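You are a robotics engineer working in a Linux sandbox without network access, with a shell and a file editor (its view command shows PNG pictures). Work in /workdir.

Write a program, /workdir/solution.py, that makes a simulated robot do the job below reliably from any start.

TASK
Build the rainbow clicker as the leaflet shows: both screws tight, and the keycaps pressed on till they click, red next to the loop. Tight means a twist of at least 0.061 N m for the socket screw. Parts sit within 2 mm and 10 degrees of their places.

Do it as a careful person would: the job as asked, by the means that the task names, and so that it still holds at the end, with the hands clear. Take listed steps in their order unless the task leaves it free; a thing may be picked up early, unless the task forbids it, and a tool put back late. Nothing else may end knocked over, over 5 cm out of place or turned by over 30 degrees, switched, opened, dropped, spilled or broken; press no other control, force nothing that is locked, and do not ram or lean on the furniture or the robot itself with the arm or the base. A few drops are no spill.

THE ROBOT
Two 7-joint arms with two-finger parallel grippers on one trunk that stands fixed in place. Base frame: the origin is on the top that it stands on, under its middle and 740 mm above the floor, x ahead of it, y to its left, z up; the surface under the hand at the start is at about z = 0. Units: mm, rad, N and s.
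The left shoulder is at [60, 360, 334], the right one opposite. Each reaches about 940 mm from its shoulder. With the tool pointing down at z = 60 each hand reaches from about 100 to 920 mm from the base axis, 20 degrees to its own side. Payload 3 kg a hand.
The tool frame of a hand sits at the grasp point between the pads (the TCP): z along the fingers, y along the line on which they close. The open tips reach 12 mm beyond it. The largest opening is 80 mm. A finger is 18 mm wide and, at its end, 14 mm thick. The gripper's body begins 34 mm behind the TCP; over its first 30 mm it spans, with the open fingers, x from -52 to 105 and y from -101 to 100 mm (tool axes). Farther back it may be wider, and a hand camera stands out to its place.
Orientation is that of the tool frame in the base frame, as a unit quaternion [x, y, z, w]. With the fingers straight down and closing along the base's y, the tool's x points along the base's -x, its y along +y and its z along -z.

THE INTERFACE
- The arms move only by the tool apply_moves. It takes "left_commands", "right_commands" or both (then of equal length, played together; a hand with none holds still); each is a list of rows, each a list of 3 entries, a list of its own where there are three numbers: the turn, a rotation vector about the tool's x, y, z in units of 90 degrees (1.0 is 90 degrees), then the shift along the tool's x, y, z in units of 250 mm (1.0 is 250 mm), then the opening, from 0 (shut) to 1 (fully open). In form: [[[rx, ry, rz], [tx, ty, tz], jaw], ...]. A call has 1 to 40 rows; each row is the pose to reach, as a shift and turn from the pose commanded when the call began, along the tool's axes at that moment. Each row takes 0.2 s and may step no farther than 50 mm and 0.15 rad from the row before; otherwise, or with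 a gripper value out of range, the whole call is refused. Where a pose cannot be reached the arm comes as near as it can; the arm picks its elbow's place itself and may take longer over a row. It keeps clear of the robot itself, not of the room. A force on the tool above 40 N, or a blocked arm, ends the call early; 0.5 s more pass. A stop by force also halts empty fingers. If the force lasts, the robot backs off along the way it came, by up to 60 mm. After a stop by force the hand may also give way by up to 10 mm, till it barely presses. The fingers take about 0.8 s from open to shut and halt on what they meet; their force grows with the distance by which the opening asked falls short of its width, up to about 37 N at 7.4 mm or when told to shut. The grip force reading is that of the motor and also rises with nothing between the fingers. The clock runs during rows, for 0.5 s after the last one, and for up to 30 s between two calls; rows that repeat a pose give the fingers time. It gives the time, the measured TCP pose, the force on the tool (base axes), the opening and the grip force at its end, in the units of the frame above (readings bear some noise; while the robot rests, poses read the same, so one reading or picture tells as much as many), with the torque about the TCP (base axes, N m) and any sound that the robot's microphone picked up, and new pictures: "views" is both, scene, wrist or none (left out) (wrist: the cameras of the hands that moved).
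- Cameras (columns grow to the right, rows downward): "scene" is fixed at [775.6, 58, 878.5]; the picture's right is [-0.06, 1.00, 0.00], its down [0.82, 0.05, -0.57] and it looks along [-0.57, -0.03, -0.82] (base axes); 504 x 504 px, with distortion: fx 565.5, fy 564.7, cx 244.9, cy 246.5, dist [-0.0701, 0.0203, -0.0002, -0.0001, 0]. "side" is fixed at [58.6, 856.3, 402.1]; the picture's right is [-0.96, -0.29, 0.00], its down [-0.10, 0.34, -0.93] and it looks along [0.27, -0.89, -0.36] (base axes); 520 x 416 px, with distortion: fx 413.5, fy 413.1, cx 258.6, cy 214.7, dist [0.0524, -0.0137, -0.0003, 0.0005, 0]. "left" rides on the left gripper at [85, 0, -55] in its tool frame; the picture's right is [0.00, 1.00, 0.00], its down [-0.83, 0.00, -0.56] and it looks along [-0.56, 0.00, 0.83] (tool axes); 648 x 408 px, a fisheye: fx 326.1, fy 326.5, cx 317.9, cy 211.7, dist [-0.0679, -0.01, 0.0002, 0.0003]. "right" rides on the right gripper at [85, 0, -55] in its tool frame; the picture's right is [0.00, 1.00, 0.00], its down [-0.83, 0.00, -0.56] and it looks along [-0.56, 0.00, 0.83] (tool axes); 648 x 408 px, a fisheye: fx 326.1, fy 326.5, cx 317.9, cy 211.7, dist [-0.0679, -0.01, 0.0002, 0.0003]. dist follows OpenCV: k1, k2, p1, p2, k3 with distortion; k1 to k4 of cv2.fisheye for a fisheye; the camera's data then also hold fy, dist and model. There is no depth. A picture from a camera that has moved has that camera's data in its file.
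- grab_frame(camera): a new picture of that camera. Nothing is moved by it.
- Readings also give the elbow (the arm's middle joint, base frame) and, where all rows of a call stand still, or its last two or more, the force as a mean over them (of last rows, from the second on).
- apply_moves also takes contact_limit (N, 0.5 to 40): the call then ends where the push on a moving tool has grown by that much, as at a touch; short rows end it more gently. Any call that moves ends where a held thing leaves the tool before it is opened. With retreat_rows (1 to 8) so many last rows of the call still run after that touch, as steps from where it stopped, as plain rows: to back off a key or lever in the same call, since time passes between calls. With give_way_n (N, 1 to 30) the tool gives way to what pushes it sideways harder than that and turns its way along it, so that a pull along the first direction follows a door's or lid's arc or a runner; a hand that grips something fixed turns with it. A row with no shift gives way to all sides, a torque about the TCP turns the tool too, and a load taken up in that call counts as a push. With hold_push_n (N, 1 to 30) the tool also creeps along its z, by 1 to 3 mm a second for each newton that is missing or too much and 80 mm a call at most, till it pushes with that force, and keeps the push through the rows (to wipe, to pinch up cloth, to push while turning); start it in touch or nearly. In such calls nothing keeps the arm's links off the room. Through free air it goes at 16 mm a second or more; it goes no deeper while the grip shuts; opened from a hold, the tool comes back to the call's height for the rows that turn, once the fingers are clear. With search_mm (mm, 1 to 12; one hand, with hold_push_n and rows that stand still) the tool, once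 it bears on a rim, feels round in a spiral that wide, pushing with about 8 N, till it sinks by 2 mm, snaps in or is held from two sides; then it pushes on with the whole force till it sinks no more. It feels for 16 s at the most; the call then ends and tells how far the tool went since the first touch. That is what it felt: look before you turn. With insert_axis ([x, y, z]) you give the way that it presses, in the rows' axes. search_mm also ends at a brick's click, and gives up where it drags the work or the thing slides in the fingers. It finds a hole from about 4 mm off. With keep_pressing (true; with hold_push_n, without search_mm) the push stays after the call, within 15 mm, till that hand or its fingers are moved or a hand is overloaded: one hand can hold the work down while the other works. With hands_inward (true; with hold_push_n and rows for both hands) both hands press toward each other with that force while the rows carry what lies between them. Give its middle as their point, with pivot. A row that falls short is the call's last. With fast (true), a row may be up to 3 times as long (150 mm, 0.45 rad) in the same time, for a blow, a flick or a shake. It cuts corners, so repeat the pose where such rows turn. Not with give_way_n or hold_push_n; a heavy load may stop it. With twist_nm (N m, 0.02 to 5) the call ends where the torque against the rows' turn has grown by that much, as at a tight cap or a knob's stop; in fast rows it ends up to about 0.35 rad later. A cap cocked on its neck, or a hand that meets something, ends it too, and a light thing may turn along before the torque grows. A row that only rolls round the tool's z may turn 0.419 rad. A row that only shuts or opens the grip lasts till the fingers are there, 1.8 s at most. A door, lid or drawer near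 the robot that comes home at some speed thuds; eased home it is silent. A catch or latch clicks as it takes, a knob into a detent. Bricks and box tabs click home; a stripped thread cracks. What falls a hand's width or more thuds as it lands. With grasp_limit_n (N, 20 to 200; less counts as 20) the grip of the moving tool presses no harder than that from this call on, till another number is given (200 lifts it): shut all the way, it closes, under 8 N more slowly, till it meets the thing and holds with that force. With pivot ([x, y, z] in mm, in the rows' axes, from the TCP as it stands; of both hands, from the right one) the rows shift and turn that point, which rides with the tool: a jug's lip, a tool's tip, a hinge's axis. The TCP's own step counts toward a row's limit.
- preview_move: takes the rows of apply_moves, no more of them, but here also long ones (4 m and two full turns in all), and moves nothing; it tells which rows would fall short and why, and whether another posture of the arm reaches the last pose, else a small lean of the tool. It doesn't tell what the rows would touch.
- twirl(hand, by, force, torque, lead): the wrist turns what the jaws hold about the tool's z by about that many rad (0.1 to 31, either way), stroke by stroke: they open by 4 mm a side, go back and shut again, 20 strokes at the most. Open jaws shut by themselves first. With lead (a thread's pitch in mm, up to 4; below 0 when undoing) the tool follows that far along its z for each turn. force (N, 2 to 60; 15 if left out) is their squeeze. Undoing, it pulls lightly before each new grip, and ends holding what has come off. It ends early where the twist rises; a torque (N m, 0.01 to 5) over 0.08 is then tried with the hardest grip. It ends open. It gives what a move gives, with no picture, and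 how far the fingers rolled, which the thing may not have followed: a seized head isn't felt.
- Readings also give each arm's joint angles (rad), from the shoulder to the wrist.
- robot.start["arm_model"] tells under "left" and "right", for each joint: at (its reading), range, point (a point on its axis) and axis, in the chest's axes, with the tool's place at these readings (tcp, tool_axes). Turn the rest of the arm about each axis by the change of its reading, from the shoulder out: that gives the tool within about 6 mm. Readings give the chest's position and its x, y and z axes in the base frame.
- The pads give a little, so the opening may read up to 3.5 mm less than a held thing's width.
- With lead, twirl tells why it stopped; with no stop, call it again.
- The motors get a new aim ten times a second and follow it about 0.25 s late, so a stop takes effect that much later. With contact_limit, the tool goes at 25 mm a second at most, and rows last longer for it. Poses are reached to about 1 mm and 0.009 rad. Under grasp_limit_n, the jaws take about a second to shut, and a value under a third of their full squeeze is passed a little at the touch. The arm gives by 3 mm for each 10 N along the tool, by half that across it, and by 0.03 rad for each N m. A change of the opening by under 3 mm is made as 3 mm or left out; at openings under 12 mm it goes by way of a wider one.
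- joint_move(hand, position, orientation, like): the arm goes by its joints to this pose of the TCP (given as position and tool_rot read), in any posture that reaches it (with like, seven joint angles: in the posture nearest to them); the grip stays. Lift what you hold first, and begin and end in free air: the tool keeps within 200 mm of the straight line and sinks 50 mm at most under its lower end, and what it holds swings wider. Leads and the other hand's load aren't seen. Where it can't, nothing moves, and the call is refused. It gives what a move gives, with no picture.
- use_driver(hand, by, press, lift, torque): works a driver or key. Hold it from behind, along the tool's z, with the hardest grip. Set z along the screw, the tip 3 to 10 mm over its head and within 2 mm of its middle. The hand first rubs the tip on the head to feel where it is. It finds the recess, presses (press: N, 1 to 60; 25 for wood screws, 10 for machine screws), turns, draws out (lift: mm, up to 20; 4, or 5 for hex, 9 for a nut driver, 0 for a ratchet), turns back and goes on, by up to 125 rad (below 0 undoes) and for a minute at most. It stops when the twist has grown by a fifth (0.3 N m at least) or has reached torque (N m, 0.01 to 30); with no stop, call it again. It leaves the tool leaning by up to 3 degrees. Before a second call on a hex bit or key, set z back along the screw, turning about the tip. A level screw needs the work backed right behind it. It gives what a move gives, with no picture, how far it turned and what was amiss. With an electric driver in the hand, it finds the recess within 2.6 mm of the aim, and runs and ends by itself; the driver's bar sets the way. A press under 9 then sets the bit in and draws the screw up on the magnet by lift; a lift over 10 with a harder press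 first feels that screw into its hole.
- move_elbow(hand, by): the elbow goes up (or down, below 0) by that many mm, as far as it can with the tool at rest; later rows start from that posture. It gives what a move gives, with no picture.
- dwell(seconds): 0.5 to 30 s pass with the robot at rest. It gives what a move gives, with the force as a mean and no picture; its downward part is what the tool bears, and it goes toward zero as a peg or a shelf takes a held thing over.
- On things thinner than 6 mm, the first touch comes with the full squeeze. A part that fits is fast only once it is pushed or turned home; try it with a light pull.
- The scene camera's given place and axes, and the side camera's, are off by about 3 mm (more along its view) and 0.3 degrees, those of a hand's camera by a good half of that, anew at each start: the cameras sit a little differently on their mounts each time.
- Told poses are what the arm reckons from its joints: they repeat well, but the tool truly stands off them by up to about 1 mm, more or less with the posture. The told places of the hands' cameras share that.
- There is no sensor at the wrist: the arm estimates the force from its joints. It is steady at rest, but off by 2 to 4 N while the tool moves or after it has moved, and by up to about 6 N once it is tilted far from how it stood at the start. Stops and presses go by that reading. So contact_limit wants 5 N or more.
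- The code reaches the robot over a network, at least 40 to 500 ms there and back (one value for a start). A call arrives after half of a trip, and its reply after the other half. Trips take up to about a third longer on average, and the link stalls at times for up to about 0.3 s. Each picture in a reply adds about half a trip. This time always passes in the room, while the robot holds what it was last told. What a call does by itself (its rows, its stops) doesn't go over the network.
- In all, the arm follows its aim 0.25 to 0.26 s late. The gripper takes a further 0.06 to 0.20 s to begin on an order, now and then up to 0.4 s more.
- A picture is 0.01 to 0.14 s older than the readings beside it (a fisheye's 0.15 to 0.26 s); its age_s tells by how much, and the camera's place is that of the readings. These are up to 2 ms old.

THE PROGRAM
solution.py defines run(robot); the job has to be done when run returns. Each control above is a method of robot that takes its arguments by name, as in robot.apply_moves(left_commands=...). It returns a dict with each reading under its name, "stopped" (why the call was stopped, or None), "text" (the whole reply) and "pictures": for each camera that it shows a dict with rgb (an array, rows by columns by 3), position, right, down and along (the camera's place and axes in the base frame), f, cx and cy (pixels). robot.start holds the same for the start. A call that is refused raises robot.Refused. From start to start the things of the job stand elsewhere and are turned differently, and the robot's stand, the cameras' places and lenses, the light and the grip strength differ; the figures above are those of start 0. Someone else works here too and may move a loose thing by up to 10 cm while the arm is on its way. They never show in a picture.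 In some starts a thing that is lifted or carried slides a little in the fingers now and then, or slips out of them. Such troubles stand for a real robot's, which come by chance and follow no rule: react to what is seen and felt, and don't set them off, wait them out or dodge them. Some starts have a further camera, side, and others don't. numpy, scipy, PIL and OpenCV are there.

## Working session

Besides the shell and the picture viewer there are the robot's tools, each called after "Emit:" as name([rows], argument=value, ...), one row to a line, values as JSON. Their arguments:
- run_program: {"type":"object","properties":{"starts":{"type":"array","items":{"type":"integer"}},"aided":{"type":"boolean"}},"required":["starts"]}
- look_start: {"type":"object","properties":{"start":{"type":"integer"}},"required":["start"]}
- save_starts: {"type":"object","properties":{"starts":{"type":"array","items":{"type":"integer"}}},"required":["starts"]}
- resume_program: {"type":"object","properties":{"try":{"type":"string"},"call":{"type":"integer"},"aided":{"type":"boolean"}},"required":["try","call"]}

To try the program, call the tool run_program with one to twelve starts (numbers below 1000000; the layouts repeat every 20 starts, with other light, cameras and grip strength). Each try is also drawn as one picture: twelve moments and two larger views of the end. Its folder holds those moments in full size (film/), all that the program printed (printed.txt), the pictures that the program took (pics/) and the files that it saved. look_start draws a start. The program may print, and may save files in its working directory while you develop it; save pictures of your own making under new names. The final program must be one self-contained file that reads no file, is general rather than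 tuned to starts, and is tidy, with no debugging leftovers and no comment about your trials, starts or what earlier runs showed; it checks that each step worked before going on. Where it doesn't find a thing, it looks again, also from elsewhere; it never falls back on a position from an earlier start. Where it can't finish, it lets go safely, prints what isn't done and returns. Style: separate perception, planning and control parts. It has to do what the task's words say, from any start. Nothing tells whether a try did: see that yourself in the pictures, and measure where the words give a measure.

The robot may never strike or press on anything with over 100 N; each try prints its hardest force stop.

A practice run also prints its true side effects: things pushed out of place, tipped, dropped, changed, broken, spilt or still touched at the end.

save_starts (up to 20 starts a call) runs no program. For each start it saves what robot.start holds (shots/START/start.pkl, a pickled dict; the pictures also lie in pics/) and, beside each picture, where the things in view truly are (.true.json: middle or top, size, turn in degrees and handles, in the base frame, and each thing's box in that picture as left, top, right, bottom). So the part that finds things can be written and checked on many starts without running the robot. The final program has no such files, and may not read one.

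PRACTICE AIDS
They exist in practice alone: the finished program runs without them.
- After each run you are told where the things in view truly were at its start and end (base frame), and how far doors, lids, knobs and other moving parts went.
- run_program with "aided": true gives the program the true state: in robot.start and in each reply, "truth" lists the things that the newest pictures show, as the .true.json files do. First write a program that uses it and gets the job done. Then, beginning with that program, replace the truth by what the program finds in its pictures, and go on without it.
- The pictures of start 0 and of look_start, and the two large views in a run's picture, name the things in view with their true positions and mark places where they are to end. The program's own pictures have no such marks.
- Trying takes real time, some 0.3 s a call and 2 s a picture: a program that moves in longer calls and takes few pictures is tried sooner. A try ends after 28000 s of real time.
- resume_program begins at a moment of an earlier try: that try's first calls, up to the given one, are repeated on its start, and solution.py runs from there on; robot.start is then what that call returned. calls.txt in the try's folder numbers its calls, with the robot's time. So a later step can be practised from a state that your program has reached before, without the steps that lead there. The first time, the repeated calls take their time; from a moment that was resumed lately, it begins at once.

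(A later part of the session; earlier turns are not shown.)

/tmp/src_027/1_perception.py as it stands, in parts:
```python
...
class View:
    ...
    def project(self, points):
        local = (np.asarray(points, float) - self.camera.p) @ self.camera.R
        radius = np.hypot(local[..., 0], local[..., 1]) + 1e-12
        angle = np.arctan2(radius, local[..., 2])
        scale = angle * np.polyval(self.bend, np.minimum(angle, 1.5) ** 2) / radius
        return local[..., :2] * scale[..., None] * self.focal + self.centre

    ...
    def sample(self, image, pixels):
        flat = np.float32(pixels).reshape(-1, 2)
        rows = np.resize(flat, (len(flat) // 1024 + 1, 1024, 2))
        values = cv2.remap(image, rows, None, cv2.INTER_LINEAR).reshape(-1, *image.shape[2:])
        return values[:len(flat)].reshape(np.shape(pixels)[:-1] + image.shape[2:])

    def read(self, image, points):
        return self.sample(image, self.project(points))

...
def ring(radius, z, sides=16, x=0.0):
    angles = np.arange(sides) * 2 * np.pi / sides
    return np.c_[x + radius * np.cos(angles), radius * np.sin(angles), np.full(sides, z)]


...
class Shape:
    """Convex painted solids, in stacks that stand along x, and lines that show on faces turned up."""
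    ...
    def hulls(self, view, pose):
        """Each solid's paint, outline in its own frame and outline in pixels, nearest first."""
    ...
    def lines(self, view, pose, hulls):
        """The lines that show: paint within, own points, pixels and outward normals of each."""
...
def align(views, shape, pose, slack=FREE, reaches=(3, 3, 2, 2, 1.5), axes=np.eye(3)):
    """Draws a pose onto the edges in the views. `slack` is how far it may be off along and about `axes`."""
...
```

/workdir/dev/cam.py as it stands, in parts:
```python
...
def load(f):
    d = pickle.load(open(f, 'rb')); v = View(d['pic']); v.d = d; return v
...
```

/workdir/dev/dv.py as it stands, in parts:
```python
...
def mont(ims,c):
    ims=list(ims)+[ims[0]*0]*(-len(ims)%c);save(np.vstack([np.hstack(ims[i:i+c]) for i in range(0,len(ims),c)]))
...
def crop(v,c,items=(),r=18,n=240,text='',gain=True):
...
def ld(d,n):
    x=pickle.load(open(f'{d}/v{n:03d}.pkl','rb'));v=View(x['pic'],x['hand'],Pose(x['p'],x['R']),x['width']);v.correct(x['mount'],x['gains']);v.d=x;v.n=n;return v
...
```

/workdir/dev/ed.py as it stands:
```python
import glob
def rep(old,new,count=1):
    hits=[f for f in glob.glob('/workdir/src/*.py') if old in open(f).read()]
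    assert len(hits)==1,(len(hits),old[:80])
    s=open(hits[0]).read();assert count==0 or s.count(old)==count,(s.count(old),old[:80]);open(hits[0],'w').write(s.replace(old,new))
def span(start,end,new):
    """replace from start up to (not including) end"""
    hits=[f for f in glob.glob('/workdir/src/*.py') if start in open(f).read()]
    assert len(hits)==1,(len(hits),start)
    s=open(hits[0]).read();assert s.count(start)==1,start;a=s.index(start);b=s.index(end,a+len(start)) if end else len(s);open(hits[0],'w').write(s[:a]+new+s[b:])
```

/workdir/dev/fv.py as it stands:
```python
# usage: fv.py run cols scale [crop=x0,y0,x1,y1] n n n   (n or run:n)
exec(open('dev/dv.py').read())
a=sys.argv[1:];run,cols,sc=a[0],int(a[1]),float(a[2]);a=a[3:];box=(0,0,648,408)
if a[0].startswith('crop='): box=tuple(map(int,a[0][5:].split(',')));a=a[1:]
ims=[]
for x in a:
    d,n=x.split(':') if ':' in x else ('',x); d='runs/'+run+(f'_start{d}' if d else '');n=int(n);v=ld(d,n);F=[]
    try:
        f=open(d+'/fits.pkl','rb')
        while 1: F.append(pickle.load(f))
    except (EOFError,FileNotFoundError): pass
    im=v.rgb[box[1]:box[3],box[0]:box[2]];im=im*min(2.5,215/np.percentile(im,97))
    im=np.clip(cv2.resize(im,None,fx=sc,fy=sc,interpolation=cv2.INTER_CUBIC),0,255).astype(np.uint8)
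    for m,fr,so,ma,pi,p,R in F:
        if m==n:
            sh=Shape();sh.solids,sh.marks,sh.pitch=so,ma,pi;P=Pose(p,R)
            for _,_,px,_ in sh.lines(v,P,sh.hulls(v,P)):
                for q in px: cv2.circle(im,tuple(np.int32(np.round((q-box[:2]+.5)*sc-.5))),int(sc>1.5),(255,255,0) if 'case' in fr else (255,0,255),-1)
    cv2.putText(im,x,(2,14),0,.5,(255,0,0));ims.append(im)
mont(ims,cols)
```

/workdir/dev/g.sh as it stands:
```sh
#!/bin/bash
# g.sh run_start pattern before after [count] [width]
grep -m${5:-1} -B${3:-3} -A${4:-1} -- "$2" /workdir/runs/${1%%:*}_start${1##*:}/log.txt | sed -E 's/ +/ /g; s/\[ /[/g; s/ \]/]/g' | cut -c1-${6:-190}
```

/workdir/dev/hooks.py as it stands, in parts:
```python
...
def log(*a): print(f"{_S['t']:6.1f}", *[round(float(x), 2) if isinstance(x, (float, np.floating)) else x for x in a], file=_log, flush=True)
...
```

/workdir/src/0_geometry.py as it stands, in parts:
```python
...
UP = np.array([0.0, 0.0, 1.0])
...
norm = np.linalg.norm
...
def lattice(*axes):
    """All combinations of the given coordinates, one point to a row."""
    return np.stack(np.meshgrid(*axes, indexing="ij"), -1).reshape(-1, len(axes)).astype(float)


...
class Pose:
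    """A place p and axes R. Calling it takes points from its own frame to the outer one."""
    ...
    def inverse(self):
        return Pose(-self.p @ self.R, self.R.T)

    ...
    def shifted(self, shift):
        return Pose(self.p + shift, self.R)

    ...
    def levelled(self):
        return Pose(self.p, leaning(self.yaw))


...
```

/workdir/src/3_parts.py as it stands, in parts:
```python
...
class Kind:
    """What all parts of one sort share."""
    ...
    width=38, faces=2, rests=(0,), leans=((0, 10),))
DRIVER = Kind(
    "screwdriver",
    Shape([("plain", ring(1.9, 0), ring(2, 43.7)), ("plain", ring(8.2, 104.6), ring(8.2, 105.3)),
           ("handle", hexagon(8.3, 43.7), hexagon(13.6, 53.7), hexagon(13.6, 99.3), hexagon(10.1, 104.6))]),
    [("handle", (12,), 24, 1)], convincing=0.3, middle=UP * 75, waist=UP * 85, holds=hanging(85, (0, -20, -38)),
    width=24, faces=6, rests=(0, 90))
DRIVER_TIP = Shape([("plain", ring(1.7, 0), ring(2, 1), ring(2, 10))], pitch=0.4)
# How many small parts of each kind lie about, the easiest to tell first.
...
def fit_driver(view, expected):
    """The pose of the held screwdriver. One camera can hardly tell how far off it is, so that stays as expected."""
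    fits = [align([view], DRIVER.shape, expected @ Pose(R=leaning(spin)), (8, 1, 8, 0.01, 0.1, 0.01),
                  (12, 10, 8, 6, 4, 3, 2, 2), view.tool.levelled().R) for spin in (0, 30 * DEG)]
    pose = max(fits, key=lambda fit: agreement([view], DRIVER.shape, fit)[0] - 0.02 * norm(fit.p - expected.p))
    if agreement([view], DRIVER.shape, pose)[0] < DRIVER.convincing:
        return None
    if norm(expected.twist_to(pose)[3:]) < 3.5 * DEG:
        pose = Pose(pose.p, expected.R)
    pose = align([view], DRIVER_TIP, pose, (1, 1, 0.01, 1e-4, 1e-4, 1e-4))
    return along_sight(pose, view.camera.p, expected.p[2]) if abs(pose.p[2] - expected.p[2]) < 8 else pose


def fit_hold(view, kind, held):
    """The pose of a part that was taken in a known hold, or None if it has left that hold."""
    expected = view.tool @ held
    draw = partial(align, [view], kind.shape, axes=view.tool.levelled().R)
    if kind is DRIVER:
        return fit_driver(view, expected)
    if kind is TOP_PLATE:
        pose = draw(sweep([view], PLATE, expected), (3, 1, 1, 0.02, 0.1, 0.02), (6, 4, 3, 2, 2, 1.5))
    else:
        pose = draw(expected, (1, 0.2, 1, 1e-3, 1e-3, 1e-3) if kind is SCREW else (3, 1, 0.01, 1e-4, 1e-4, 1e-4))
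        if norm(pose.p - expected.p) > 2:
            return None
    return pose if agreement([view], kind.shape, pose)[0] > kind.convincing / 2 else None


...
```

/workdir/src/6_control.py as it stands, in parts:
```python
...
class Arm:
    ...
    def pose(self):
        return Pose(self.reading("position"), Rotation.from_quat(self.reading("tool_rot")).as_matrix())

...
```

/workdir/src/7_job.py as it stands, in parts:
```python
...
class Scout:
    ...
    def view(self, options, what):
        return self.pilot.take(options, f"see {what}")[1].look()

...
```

```bash
cd /workdir && f(){ awk -v a=$2 -v b=$3 '$1+0>=a && $1+0<=b' runs/028_start$1/log.txt | sed -E 's/ +/ /g; s/\[ /[/g; s/ \]/]/g; s/ tw .* by//; s/array//g' | cut -c1-${4:-130}; }; f 17 1100 1330 | grep -v "press\|take see" | head -40; echo; dev/g.sh 028:11 "does not turn" 14 0 1 130 | sed -E 's/ tw .* by//; s/array//g'; python dev/fv.py 028 3 3 crop=250,30,390,150 17:89 17:90 17:91 11:87 11:88 3:132
```

```text
1100.3 tip [-1.85 0.23 84.49] -> [-1.1 0.22 83.29]
1108.7 spin [-94. 0.4 14.8] 8.1 -> [-94.2 0.1 11.7] [-2. -1. 2.] 4.35 
1118.8 spin [-94.4 0.6 14.6] 9.8 -> [-94.7 0.6 12.9] [-1. -1. 6.] 4.35 
1129.1 spin [-94. 1. 14.] 9.8 -> [-93.6 1.8 13.7] [0. -2. 11.] 4.35 
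1137.0 spin [-94.5 0.6 13.9] 10.8 -> [-94.7 -0.4 13.9] [-3. -1. 1.] 1.03 STOP
1138.9 spin [-94.7 -0.4 13.9] 1.3 -> [-94.8 -0.6 13.7] [-0. -0. -1.] 0.49 
1147.8 spin [-94.3 0.8 13.6] 10.5 -> [-95.6 2.1 13.6] [1. -2. 9.] 4.34 
1157.8 spin [-94.1 0.5 13.5] 10.0 -> [-93.7 1.8 13.3] [1. -3. 10.] 4.34 
1161.1 SETBACK the screw does not turn v90
1171.8 take reach the holder right c-9 [400.54 -199.59 89.2] y-86.7 t179.9 [0.6 -0.1 -0.2 2.8 -0.1 0.5 -1.2] cpu0.0
1172.7 fit_driver v91 (([0.3 , 0.04, 0.]), ([-0., -0., 0.]), 'TRUE [0.5 -0.4 -0.3] y-86.0 t0')
1172.7 stow v91 d [-0.65 0.3 -0.] [-0. 0. -1.3] ag0.53 es0.82 
1196.2 fit screwdriver [92, 93] [397.01 -204.45 5.91] y46.3 t0.0 s0.16 True TRUE [2. 7.4 -0.6] y-87.0 t3
1244.1 elbow [-0.79 0.81 1.23 2.31 -0.75 0.85 -1.63] [-0.29 0.36 0.76 2.36 -0.04 0.66 -2.13]
1293.5 fit screwdriver [113, 114] [227.98 -91.21 9.68] y26.8 t90.0 s-0.26 True 
1309.4 fit screwdriver [115, 116] [228.35 -93.87 9.68] y-6.8 t90.0 s-0.29 True 
1325.0 fit screwdriver [117, 118] [215.9 -73.43 9.68] y-115.7 t90.0 s-0.28 True 

1107.5 spin [-94.2 0.8 9.] 1.7 -> [-94.3 1.4 9.2] [0. -2. 1.] 0.2 STOP
1113.0 STEP 11 tighten 94.0 real 1098
1118.8 take bring the screwdriver to its place right c32 [272.59 -96.82 110.6] y126.0 t179.8 [-1.5 0.3 2.2 2.9 -0.5 0.5 -2.2] cpu0
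1119.9 fit_driver v87 (([-3.76, -1.49, 0.]), ([0., -0., -0.]), 'TRUE [4.5 1.8 -0.6] y15.0 t0')
1119.9 measure_case v87 d [0.05 -0.13 -0.] [0. -0. -0.1] ag0.73 es0.88 
1124.4 press 6.5 went 6.4 to 111.14 [-2.2 0.2 -0.3] 23.5
1127.4 press 6.5 went 3.0 to 108.14 [-2.6 0.6 5.9] 23.5
1128.9 tip [-3.81 1.28 84.85] -> [-3.69 1.28 84.64]
1137.7 spin [94. 1. 17.1] 21.7 -> [93.4 0.3 16.2] [-2. -5. 14.] 4.35 
1150.4 spin [93.8 -0.3 16.3] 17.6 -> [93.9 1.1 15.4] [1. -4. 13.] 4.34 
1162.7 spin [94. -0. 15.6] 14.1 -> [94. 0.7 14.9] [-0. -4. 14.] 4.35 
1173.4 spin [94.1 -0.1 15.1] 10.7 -> [94.2 0.5 14.2] [-4. -4. 11.] 4.34 
1184.1 spin [94.3 0. 14.6] 9.2 -> [93.6 0.6 14.] [1. -4. 10.] 4.34 
1197.4 spin [93.7 0.1 14.] 10.4 -> [93.3 0.6 13.6] [-0. -4. 5.] 4.34 
1201.2 SETBACK the screw does not turn v87
```

View /workdir/pics/a.png

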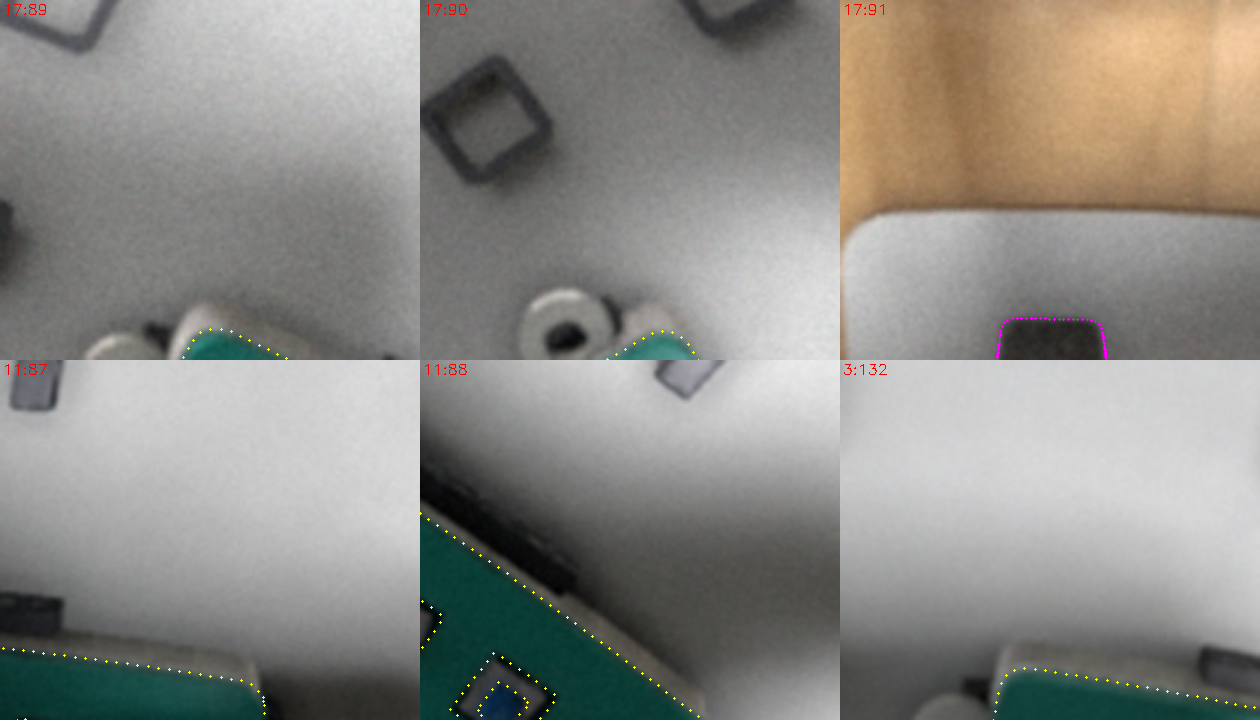

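```bash
cd /workdir && cat > /tmp/t9.py <<'E'
exec(open('/workdir/dev/dv.py').read())
ims=[]
for a in sys.argv[2:]:
    s,n=a.split(':');v=ld(f'/workdir/runs/{sys.argv[1]}_start{s}',int(n));h=Pose(*v.d['held'][1:]);e=v.tool@h;r=fit_driver(v,e)
    ims.append(crop(v,e.p-UP*6,[(DRIVER_TIP,r)] if r else [],r=22,n=300,text=a))
mont(ims,4)
E
grep -h fit_driver runs/028_start{3,5,9,11}/log.txt | sed -E 's/ +/ /g; s/array//g' | cut -c1-110; python /tmp/t9.py 028 17:89 17:90 11:86 11:87 11:88 11:89 3:132 3:133
```

```text
1086.0 fit_driver v132 (([-3.02, -0.41, 0. ]), ([ 0., -0., 0.]), 'TRUE [ 2.7 0.3 -0.3] y15.0 t0')
1162.4 fit_driver v133 (([-1.59, 0.07, 0. ]), ([-0. , 3.6, 0. ]), 'TRUE [-0.5 -0.4 -0.3] y45.0 t2')
1270.8 fit_driver v134 (([ 0.88, -0.08, 0. ]), ([-0., 0., 0.]), 'TRUE [-0.3 1.8 -0.3] y-85.0 t1')
1324.4 fit_driver v138 (([-0.58, 0.84, 0. ]), ([-0., -0., -0.]), 'TRUE [-0.5 1.1 -0.1] y-90.0 t0')
1452.3 fit_driver v139 (([-0.59, -0.66, 0. ]), ([-0., 0., -0.]), 'TRUE [-1.2 0.5 0.1] y-85.0 t0')
1122.5 fit_driver v97 (([-0.23, -0.06, 0. ]), ([-0., -0., -0.]), 'TRUE [ 1.1 0.5 -0.5] y-45.0 t0')
1247.4 fit_driver v98 (([-0.66, 0.14, 0. ]), ([ 0., -0., -0.]), 'TRUE [ 1.4 0.1 -0.8] y-45.0 t1')
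1372.2 fit_driver v99 (([-0.37, 0.15, 0. ]), ([ 0., -0., -0.]), 'TRUE [ 1. -1.2 -0.9] y-97.0 t1')
 905.0 fit_driver v85 (([-0.78, 0.04, 0. ]), ([ 0., -0., 0.]), 'TRUE [ 1.4 0.2 -1. ] y30.0 t0')
1064.4 fit_driver v86 (([-0.77, 0.08, 0. ]), ([-0., -0., 0.]), 'TRUE [1.8 0.5 0.3] y30.0 t1')
1224.0 fit_driver v87 (([-1.16, -0.6 , 0. ]), ([-0., -0., 0.]), 'TRUE [ 0.4 -2.4 -0.3] y-91.0 t2')
 978.3 fit_driver v86 (([-0.5 , 0.21, 0. ]), ([-0., -0., -0.]), 'TRUE [ 0.5 0.2 -1.1] y15.0 t0')
1119.9 fit_driver v87 (([-3.76, -1.49, 0. ]), ([ 0., -0., -0.]), 'TRUE [ 4.5 1.8 -0.6] y15.0 t0')
1211.8 fit_driver v88 (([-1.21, 1.99, 0. ]), ([ 0., -0., 0.]), 'TRUE [ 4.4 2.8 -0.1] y45.0 t1')
1348.8 fit_driver v89 (([ 5.68, -0.71, 0. ]), ([ 0., -0., -0.]), 'TRUE [0.3 0.5 1.6] y-84.0 t1')
1395.8 fit_driver v93 (([-3.68, 0.36, 0. ]), ([-0., -0., 0.]), 'TRUE [ 1.5 3.7 -0.3] y75.0 t0')
1505.2 fit_driver v94 (([-3.08, 0.81, 0. ]), ([0.8, 4.4, 0. ]), 'TRUE [1.7 0.5 0.4] y45.0 t2')
1570.8 fit_driver v95 (([-1.83, -0.8 , 0. ]), ([-0., -0., 0.]), 'TRUE [ 0.1 -2.5 -0.1] y-84.0 t1')
```

View /workdir/pics/a.png

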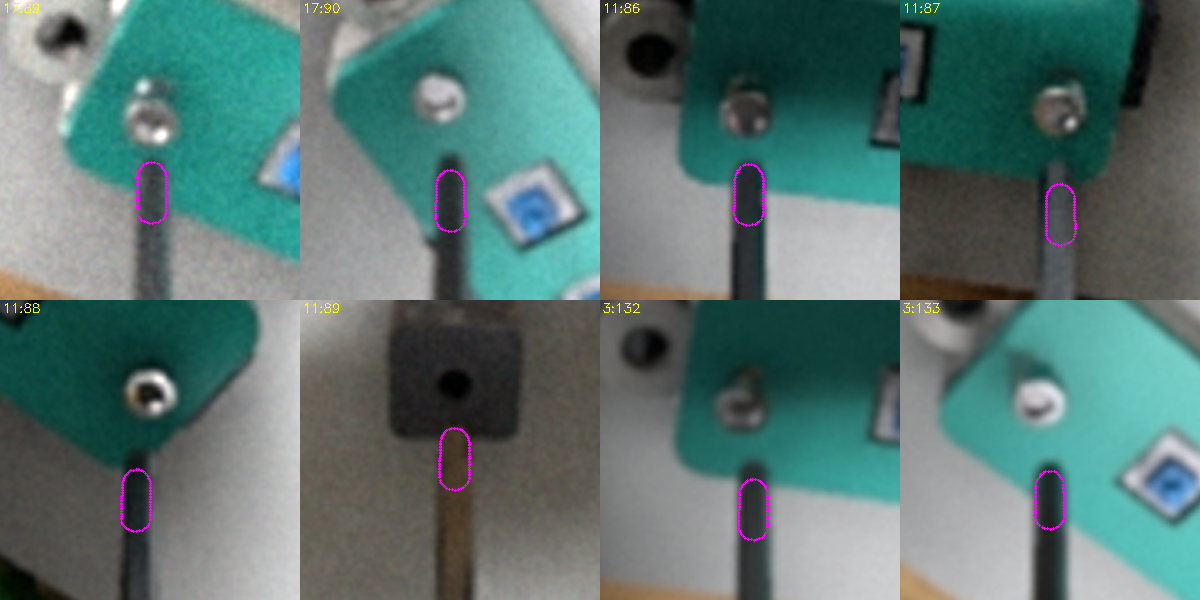

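```bash
cd /workdir && cat > dev/t.sh <<'E'
#!/bin/bash
# t.sh run:start from to [width]
awk -v a=$2 -v b=$3 '{t=$1+0; if(t>m)m=t} m>=a && m<=b' /workdir/runs/${1%%:*}_start${1##*:}/log.txt | sed -E 's/ +/ /g; s/\[ /[/g; s/ \]/]/g; s/ tw .* by//; s/array//g; s/ cpu[0-2]\..//; s/ the / /g' | cut -c1-${4:-130}
E
chmod +x dev/t.sh; dev/t.sh 028:17 1172 1200; dev/t.sh 028:11 1618 1745 | grep -v "take see" | awk 'NR<14 || !/press/' | head -30; dev/t.sh 028:3 1481 1600 | grep -v "take see" | head -9; python dev/fv.py 028 3 0.65 17:91 17:92 17:93 11:101 3:145 3:210
```

```text
1172.7 fit_driver v91 (([0.3 , 0.04, 0.]), ([-0., -0., 0.]), 'TRUE [0.5 -0.4 -0.3] y-86.0 t0')
1172.7 stow v91 d [-0.65 0.3 -0.] [-0. 0. -1.3] ag0.53 es0.82 
1179.8 press 5.0 went 4.7 to 117.59 [-0.9 0.6 -1.3] 23.4
1183.1 press 25.3 went 24.9 to 92.69 [-0.3 -1.4 1.4] 23.4
1186.5 press 12 went 9.7 to 82.99 [-0.9 0.6 5.2] 23.4
1192.4 take see screwdriver right c3 [400.02 -177.96 135.91] y-90.0 t180.0 [0.6 -0.1 -0.2 2.8 -0. 0.4 -1.1]
1195.3 take see screwdriver right c3 [400.02 -140.33 91.09] y-90.0 t120.0 [0.9 0.5 -0. 2.2 -0.6 1.4 -0.3]
1196.2 fit screwdriver [92, 93] [397.01 -204.45 5.91] y46.3 t0.0 s0.16 True TRUE [2. 7.4 -0.6] y-87.0 t3
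1199.8 take see screwdriver right c20 [394.94 -197.96 139.21] y-0.0 t165.0 [0.4 -0. 0. 2.6 0.2 0.8 -2.9]
1626.5 fit red keycap [98, 99] [348.02 -195.08 0.96] y17.9 t0.0 s0.88 True TRUE [-0. 0.1 -0.5] y-74.0 t0
1635.9 posture right True [-1.87 0.56 2.47 2.57 -0.17 1.23 -2.35] [0.52 -0.66 0. 2.77 0. 1.03 -2.94] [0.54 -0.65 -0.02 2.77 -0.02 
1638.7 take take red keycap right c2 [348.02 -195.08 15.96] y17.9 t180.0 [0.6 0.2 -0. 2.9 0.1 0. -3.]
1639.9 pick v100 d [-0.19 0.41 -0.] [-0. -0. -1.9] ag0.96 es0.94 TRUE [0.3 -0.2 -0.5] y-74.0 t0
1649.1 grip 21.4 [-1.4 -2.8 -0.3] 34.7
1655.0 take bring red keycap to its place right c-9 [255.75 62.39 42.7] y95.8 t179.8 [0.9 0.3 0.2 2.5 -0.2 0.3 -3.5]
1656.1 fit_hold v101 d [0.73 -0.14 -0.] [0. 0. 0.] ag0.54 es0.52 TRUE [0.5 -0.1 -1.6] y6.0 t0
1656.1 measure_case v101 d [0.23 0.11 0.] [0. -0. 0.] ag0.60 es0.80 
1665.8 press 5.3 went 2.3 to 43.74 [1.2 -1.8 4.5] 20.7
1675.7 press 6.1 went 3.0 to 43.84 [0.9 -4. 3.6] 20.7
1684.5 press 5.4 went 2.5 to 43.64 [0.2 0. 3.8] 20.7
1694.5 press 5.7 went 1.3 to 45.14 [0.9 -1.5 2.6] 20.7
1704.7 press 5.4 went 0.0 to 46.14 [1. -0.8 1.3] 20.7
1488.8 fit red keycap [142, 143] [369.61 -290.39 4.2] y17.4 t0.0 s0.88 True TRUE [-0.6 0.4 -0.7] y-75.0 t0
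1493.4 take take red keycap right c9 [369.61 -290.39 19.2] y-72.6 t180.0 [-0.2 0.2 0.2 2.9 -0.7 0.1 -1.2]
1494.2 pick v144 d [-0.58 -0.04 -0.] [-0. -0. -2.6] ag0.86 es0.87 TRUE [-0.4 -0.1 -0.7] y-75.0 t0
1501.2 grip 20.7 [-0.3 0.2 2.2] 41.4
1504.7 take bring red keycap to its place right c-9 [279.6 -33.1 47.3] y-84.7 t179.8 [0.4 0.2 0.5 2.7 -0.4 0.3 -0.4]
1505.5 fit_hold v145 d [-0.33 0.03 -0.] [-0. -0. 0.] ag0.20 es0.56 TRUE [0.3 -1.1 -0.2] y-85.0 t0
1505.5 SETBACK red keycap has slid in fingers v145
1513.3 take lay red keycap down right c9 [360.21 -90.36 21.03] y-60.0 t180.0 [0.2 0.3 0.5 2.7 -0.6 0.3 -1.] cpu5.2
1517.2 press 4 went 2.9 to 16.5 [-0.8 0.1 1.] 20.7
```

View /workdir/pics/a.png

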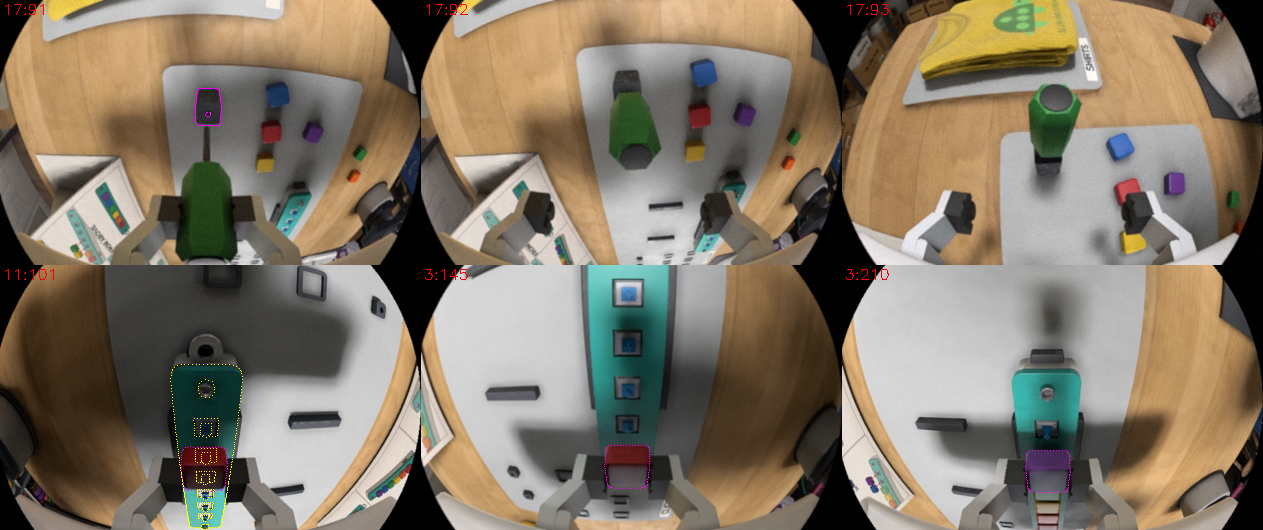

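```bash
cd /workdir && for s in 3 5 9 11; do awk '/STEP 13/{f=1} f' runs/028_start$s/log.txt | grep -B1 HEARD | sed -E 's/ +/ /g; s/\[ /[/g' | awk '/press/{printf "z%s ", $7} /HEARD/{printf "%s F%s | ", $5, $(NF-1)} END{print ""}'; done; for s in 3 5 9 11 13 14 15 17; do echo -n "$s: "; grep measure_case runs/028_start$s/log.txt | tr -d '[]' | awk '{d=sqrt($5*$5+$6*$6); if(d>2) printf "%s %s %.1f | ", $1,$3,d} END{print ""}'; done;  dev/t.sh 028:11 1745 1990 | grep -v "take see" | grep -v "press" | head -12; dev/t.sh 028:11 1665 1990 | awk '/press/{printf "%s ", $6}'; grep -h "sits" runs/028_start{3,5,9,11}/log.txt | tr -d '[]' | awk '$1>1250{printf "%s ", $11}'
```

```text
z42.3 snap F17.5] | z42.7 snap F18.2] | z42.7 snap F16.3] | z42.8 snap F30.1] | z42.0 snap F22.9] | z42.8 snap F21.6] | 
z43.08 snap F25.2] | z42.48 snap F13.7] | z41.68 snap F12.9] | z42.28 snap F21.6] | z42.78 snap F15.7] | z42.48 snap F9.2] | 
z42.61 snap F14.6] | z43.42 snap F] | z42.72 snap F20.2] | z42.22 snap F19.8] | z43.02 snap F11.1] | z42.32 snap F9.9] | 
z42.84 snap F20.5] | z42.24 snap F23.8] | z42.34 snap F] | z42.34 snap F13.4] | z43.24 snap F21.9] | z42.24 snap F25.4] | 
3: 
5: 
9: 
11: 
13: 
14: 
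15: 
17: 
1762.0 SETBACK red keycap does not go in v101
1770.3 take bring red keycap to its place right c-9 [256.6 62.26 42.7] y-84.5 t179.8 [1.4 0.3 -0.2 2.5 0.2 0.3 -0.7]
1771.5 fit_hold v102 d [0.34 0.16 -0.] [0. -0. 0.] ag0.31 es0.59 TRUE [0.3 0.4 -1.2] y-174.0 t0
1771.5 measure_case v102 d [0.19 -0.01 -0.] [0. -0. -0.1] ag0.58 es0.91 
1863.7 SETBACK red keycap does not go in v102
1871.0 take lay red keycap down right c11 [404.98 15.71 16.43] y-90.0 t180.0 [1.1 0.5 -0.2 2.3 0.3 0.4 -1.] cpu3.8
1887.0 fit red keycap [103, 104] [404.98 15.34 0.96] y0.4 t0.0 s0.87 True TRUE [0. -0.3 -0.5] y180.0 t0
1889.5 take take red keycap right c2 [404.98 15.34 15.96] y-179.6 t180.0 [1.4 0.5 -0.5 2.3 0.6 0.4 0.4]
1890.5 pick v105 d [0.34 -0.11 -0.] [-0. 0. -1.5] ag0.76 es0.69 TRUE [0.4 -0.4 -0.5] y180.0 t0
1900.0 grip 21.4 [0.4 -0.5 3.4] 35.1
1910.8 take bring red keycap to its place right c21 [256.24 62.47 43.] y95.7 t180.0 [0.6 0.3 0.4 2.5 -0.4 0.4 -3.4]
1911.9 fit_hold v106 d [-0.78 -0.38 -0.] [0. 0. -0.] ag0.62 es0.54 TRUE [-0.4 -0.4 -0.7] y96.0 t0
to to to to to to to to to to to to to to to to to to to to to to to to ag0.86 ag0.92 ag0.95 ag0.78 ag0.86 ag0.81 ag0.66 ag0.68 ag0.57 ag0.52 ag0.54 ag0.63 ag0.47 ag0.99 ag0.95 ag0.54 ag0.57 ag0.58 ag0.92 ag0.54 ag0.49 ag0.59 ag0.82 ag0.57 
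```

```bash
cd /workdir && cat > dev/kit.py <<'E'
# when did the kit move: kit.py run
import sys,glob,pickle,numpy as np
for d in sorted(glob.glob(f'/workdir/runs/{sys.argv[1]}*')):
    last=None;out=[]
    for f in sorted(glob.glob(d+'/v*.pkl'))[18:]:
        x=pickle.load(open(f,'rb'));p=x['case'][0]
        if last is not None and np.linalg.norm(p-last)>2: out.append(f"{f[-8:-4]} t{x['t']:.0f} {(p-last).round(1)}")
        last=p
    if out: print(d.split('_')[-1],*out)
E
python dev/kit.py 028; dev/g.sh 028:17 "fell short" 7 3 1 160; dev/g.sh 028:3 "fell short" 4 1 1 160; grep -h "press 5\|press 6\.[^5]" runs/028_start11/log.txt | awk '$1>1660&&$1<1870{printf "%s ",$7}'; python dev/fv.py 028 4 2 crop=240,230,400,370 3:145 3:210 11:101 11:102
```

```text
start17 v051 t541 [  0.7 -10.6   0. ]
start9 v102 t1393 [-1.2 -2.7 -0. ]
 412.9 elbow [-0.38 0.66 1.18 2.64 -1.27 0.63 -2.76] [0.64 0.2 0.34 2.75 -0.29 0.21 -3.42]
 422.3 take see the switch left c19 [255.65 276.63 61.6] y150.0 t120.0 [0.4 0.4 0. 2.6 -0.1 1.3 0.] cpu0.5
 428.8 take see the switch left c20 [170.81 421.15 61.6] y-120.0 t120.0 [-0.2 0.3 -0.5 2.8 0.4 1.1 -0.1] cpu0.2
 429.7 fit switch [41, 42] [184. 317.42 -2.1] y65.5 t0.0 s0.73 True TRUE [0. -0.4 -0.2] y-25.0 t0
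 429.7 SETBACK found no way to take the switch v42
 441.6 take get at the switch left c167 [194.32 327.05 18.8] y140.5 t136.0 [-0. 0.2 0.4 3. -0.4 0.8 0.1] cpu0.2
 442.5 pick v43 d [-0.02 -0.01 0.] [0. -0. -0.4] ag0.66 es0.72 TRUE [-0. -0.4 -0.2] y-25.0 t0
 444.5 SETBACK the left arm fell short v43
 447.9 take see the switch left c19 [255.65 276.05 61.9] y150.0 t120.0 [-0. 0.4 0.4 2.6 -0.2 1.3 0.1] cpu0.3
 448.8 preview no left [170.81 420.57 61.9] y-120.0 t120.0 16 row 15: robot's body; short by 42.0 mm and 0.0 rad; another posture
 448.8 preview no left [170.81 420.57 61.9] y-120.0 t120.0 19 row 18: robot's body; short by 47.0 mm and 0.0 rad; another posture
2073.2 preview no right [237.26 -325.89 17.65] y179.0 t165.0 10 row 8: robot's body; short by 37.0 mm and 0.122 rad; no clear postu
2082.1 posture right True [-0.61 -0.62 0.92 2.73 2.62 -0.55 -2.34] [0.34 -0.6 -0.29 2.67 -2.8 -0.37 -3.41] [0.35 -0.6 -0.3 2.66 -2.82 -0.37 -3.38]
2082.1 preview no right [237.26 -325.89 17.65] y179.0 t165.0 14 row 11: robot's body; short by 20.0 mm and 0.052 rad; no clear post
2087.2 posture right True [0.35 -0.6 -0.3 2.66 -2.82 -0.37 -3.38] [-0.51 -0.61 -0. 2.4 -0. 1.35 -0.51] [-0.51 -0.61 -0.01 2.4 -0. 1.35 -0.51]
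2094.5 SETBACK the left arm fell short v205
2096.0 take get at the purple keycap left c118 [229.45 -325.75 8.72] y-1.0 t180.0 [0.8 1. 0.6 1.5 -0.7 0.9 -1.5] cpu1.6
43.74 43.84 43.64 45.14 46.14 43.74 46.24 43.74 45.94 45.94 45.94 43.64 43.74 46.04 46.04 43.64 45.84 45.94 46.24 46.04 43.44 45.84 
```

View /workdir/pics/a.png

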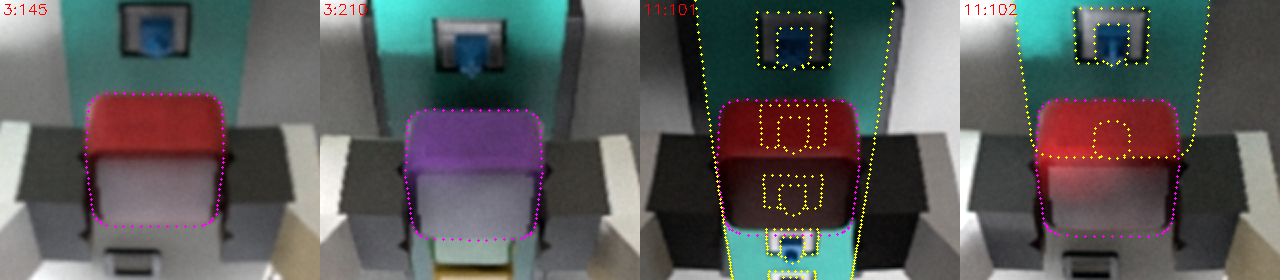

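```bash
cd /workdir && cp -r src /tmp/src_028 && python - <<'E'
import sys;sys.path.insert(0,'dev')
from ed import *
rep('''DRIVER = Kind(
    "screwdriver",
    Shape([("plain", ring(1.9, 0), ring(2, 43.7)), ("plain", ring(8.2, 104.6), ring(8.2, 105.3)),
''','''HEX_KEY = ("plain", ring(1.6, 0), ring(1.6, 4.7))
DRIVER = Kind(
    "screwdriver",
    Shape([HEX_KEY, ("plain", ring(2.2, 4.7), ring(2.2, 43.7)), ("plain", ring(8.2, 104.6), ring(8.2, 105.3)),
''')
rep('DRIVER_TIP = Shape([("plain", ring(1.7, 0), ring(2, 1), ring(2, 10))], pitch=0.4)','DRIVER_TIP = Shape([HEX_KEY, ("plain", ring(2.2, 4.7), ring(2.2, 10))], pitch=0.3)')
rep('''    pose = align([view], DRIVER_TIP, pose, (1, 1, 0.01, 1e-4, 1e-4, 1e-4))
''','')
rep('''def fit_hold(view, kind, held):''','''def fit_tip(view, pose):
    """The screwdriver's pose, shifted sideways to where its tip stands out against the top plate."""
    red, green, _ = cv2.split(view.smooth)
    backdrop = (green - red) / (green + red + 60)
    pixels, normals = map(np.vstack, list(zip(*DRIVER_TIP.lines(view, pose, DRIVER_TIP.hulls(view, pose))))[2:])
    shifts = lattice(*[np.arange(-6, 6.1, 0.2)] * 2, [0])
    pixels = pixels + (view.project(pose.p + shifts) - view.project(pose.p))[:, None]
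    contrast = view.sample(backdrop, pixels + 1.2 * normals) - view.sample(backdrop, pixels - 1.2 * normals)
    return pose.shifted(shifts[contrast.sum(1).argmax()])


def fit_hold(view, kind, held):''')
E
cat > /tmp/t9.py <<'E'
exec(open('/workdir/dev/dv.py').read())
ims=[]
for a in sys.argv[2:]:
    s,n=a.split(':');v=ld(f'/workdir/runs/{sys.argv[1]}_start{s}',int(n));h=Pose(*v.d['held'][1:]);e=v.tool@h;r=fit_driver(v,e);t=fit_tip(v,r)
    A=v.tool.levelled().R;print(a,(r.p-e.p)@A,(t.p-e.p)@A,v.tool.inverse(t.p))
    ims.append(crop(v,t.p,[(DRIVER_TIP,t)],r=12,n=200,text=a))
mont(ims,6)
E
python /tmp/t9.py 028 17:89 17:90 11:86 11:87 11:88 11:93 3:132 3:133 5:97 5:98 9:85 9:86
```

```text
17:89 [-0.48 -0.33  0.  ] [ 0.96 -0.23  0.  ] [ 0.5   0.23 84.69]
17:90 [-1.47  0.02  0.  ] [ 0.51 -0.22  0.  ] [ 0.1   0.46 84.49]
11:86 [-2.25  0.29  0.  ] [0.61 0.99 0.  ] [ 1.06 -0.99 84.83]
11:87 [-3.56 -1.13  0.  ] [ 1.14 -1.36  0.  ] [ 1.09  1.15 84.84]
11:88 [-1.82  1.83  0.  ] [-0.41  5.5   0.  ] [-4.09 -4.22 84.65]
11:93 [-3.84  0.17  0.  ] [1.36 3.88 0.  ] [ 1.91 -3.88 84.73]
3:132 [-2.38 -0.49  0.  ] [ 0.83 -0.11  0.  ] [ 0.87  0.11 85.59]
3:133 [-2.9   0.02  0.  ] [-1.35  0.73  0.  ] [-4.06 -0.32 85.18]
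5:97 [-0.93  0.03  0.  ] [0.38 0.3  0.  ] [ 0.98 -0.3  84.57]
5:98 [-2.04  0.15  0.  ] [ 2.75 -5.25  0.  ] [ 3.17  5.3  84.46]
9:85 [-0.91 -0.12  0.  ] [ 0.7  -0.11  0.  ] [ 0.85  0.11 84.71]
9:86 [-1.86 -0.06  0.  ] [-0.   -0.44  0.  ] [-0.63  0.41 84.71]
```

View /workdir/pics/a.png

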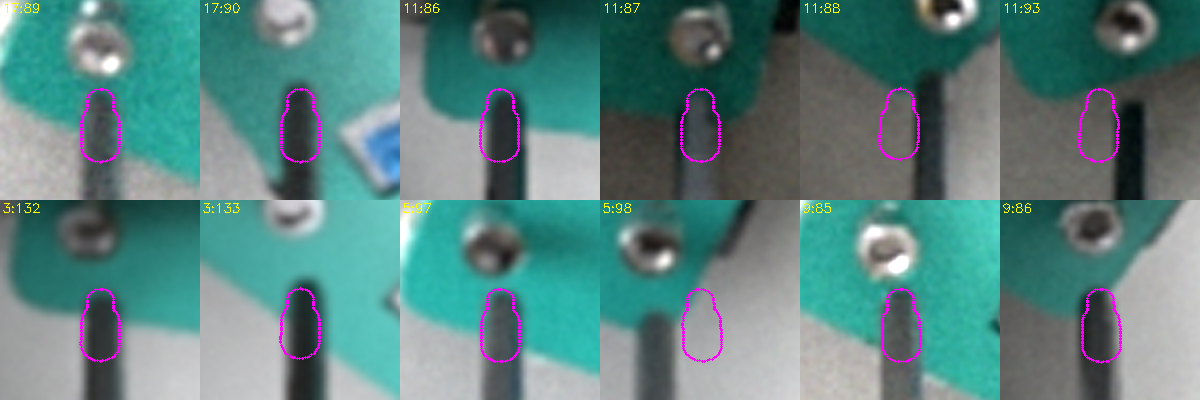

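```bash
cd /workdir && python - <<'E'
import sys;sys.path.insert(0,'dev')
from ed import *
rep('''HEX_KEY = ("plain", ring(1.6, 0), ring(1.6, 4.7))
''','')
rep('Shape([HEX_KEY, ("plain", ring(2.2, 4.7), ring(2.2, 43.7)),','Shape([("plain", ring(1.9, 0), ring(1.9, 43.7)),')
rep('DRIVER_TIP = Shape([HEX_KEY, ("plain", ring(2.2, 4.7), ring(2.2, 10))], pitch=0.3)','DRIVER_TIP = Shape([("plain", ring(1.8, 0), ring(1.8, 10))], pitch=0.3)')
rep('backdrop = (green - red) / (green + red + 60)','backdrop = green - red')
E
python /tmp/t9.py 028 17:89 17:90 11:86 11:87 3:132 3:133 5:97 9:85 9:86 3:134 3:138 11:94
```

```text
17:89 [ 0.06 -0.2   0.  ] [ 0.68 -0.32  0.  ] [ 0.22  0.32 84.69]
17:90 [-1.59  0.06  0.  ] [ 0.57 -0.09  0.  ] [ 0.16  0.32 84.49]
11:86 [-2.22  0.23  0.  ] [1.12 0.39 0.  ] [ 1.57 -0.39 84.83]
11:87 [-3.81 -1.34  0.  ] [ 0.94 -1.37  0.  ] [ 0.89  1.16 84.84]
3:132 [-2.69 -0.44  0.  ] [ 1.05 -0.41  0.  ] [ 1.09  0.41 85.59]
3:133 [-2.64  0.04  0.  ] [0.19 0.03 0.  ] [-2.52  0.38 85.18]
5:97 [-1.08  0.04  0.  ] [ 0.14 -0.08  0.  ] [ 0.73  0.08 84.58]
9:85 [-1.72 -0.03  0.  ] [ 0.34 -0.05  0.  ] [ 0.49  0.05 84.71]
9:86 [-2.05  0.    0.  ] [0.11 0.14 0.  ] [-0.52 -0.18 84.71]
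3:134 [-1.27 -0.22  0.  ] [-0.42  0.3   0.  ] [-4.43  0.04 84.69]
3:138 [-1.34  0.91  0.  ] [1.85 7.38 0.  ] [ 0.79 -7.38 85.47]
11:94 [-3.21  0.81  0.  ] [-3.89  4.92  0.  ] [-6.92 -5.28 84.6 ]
```

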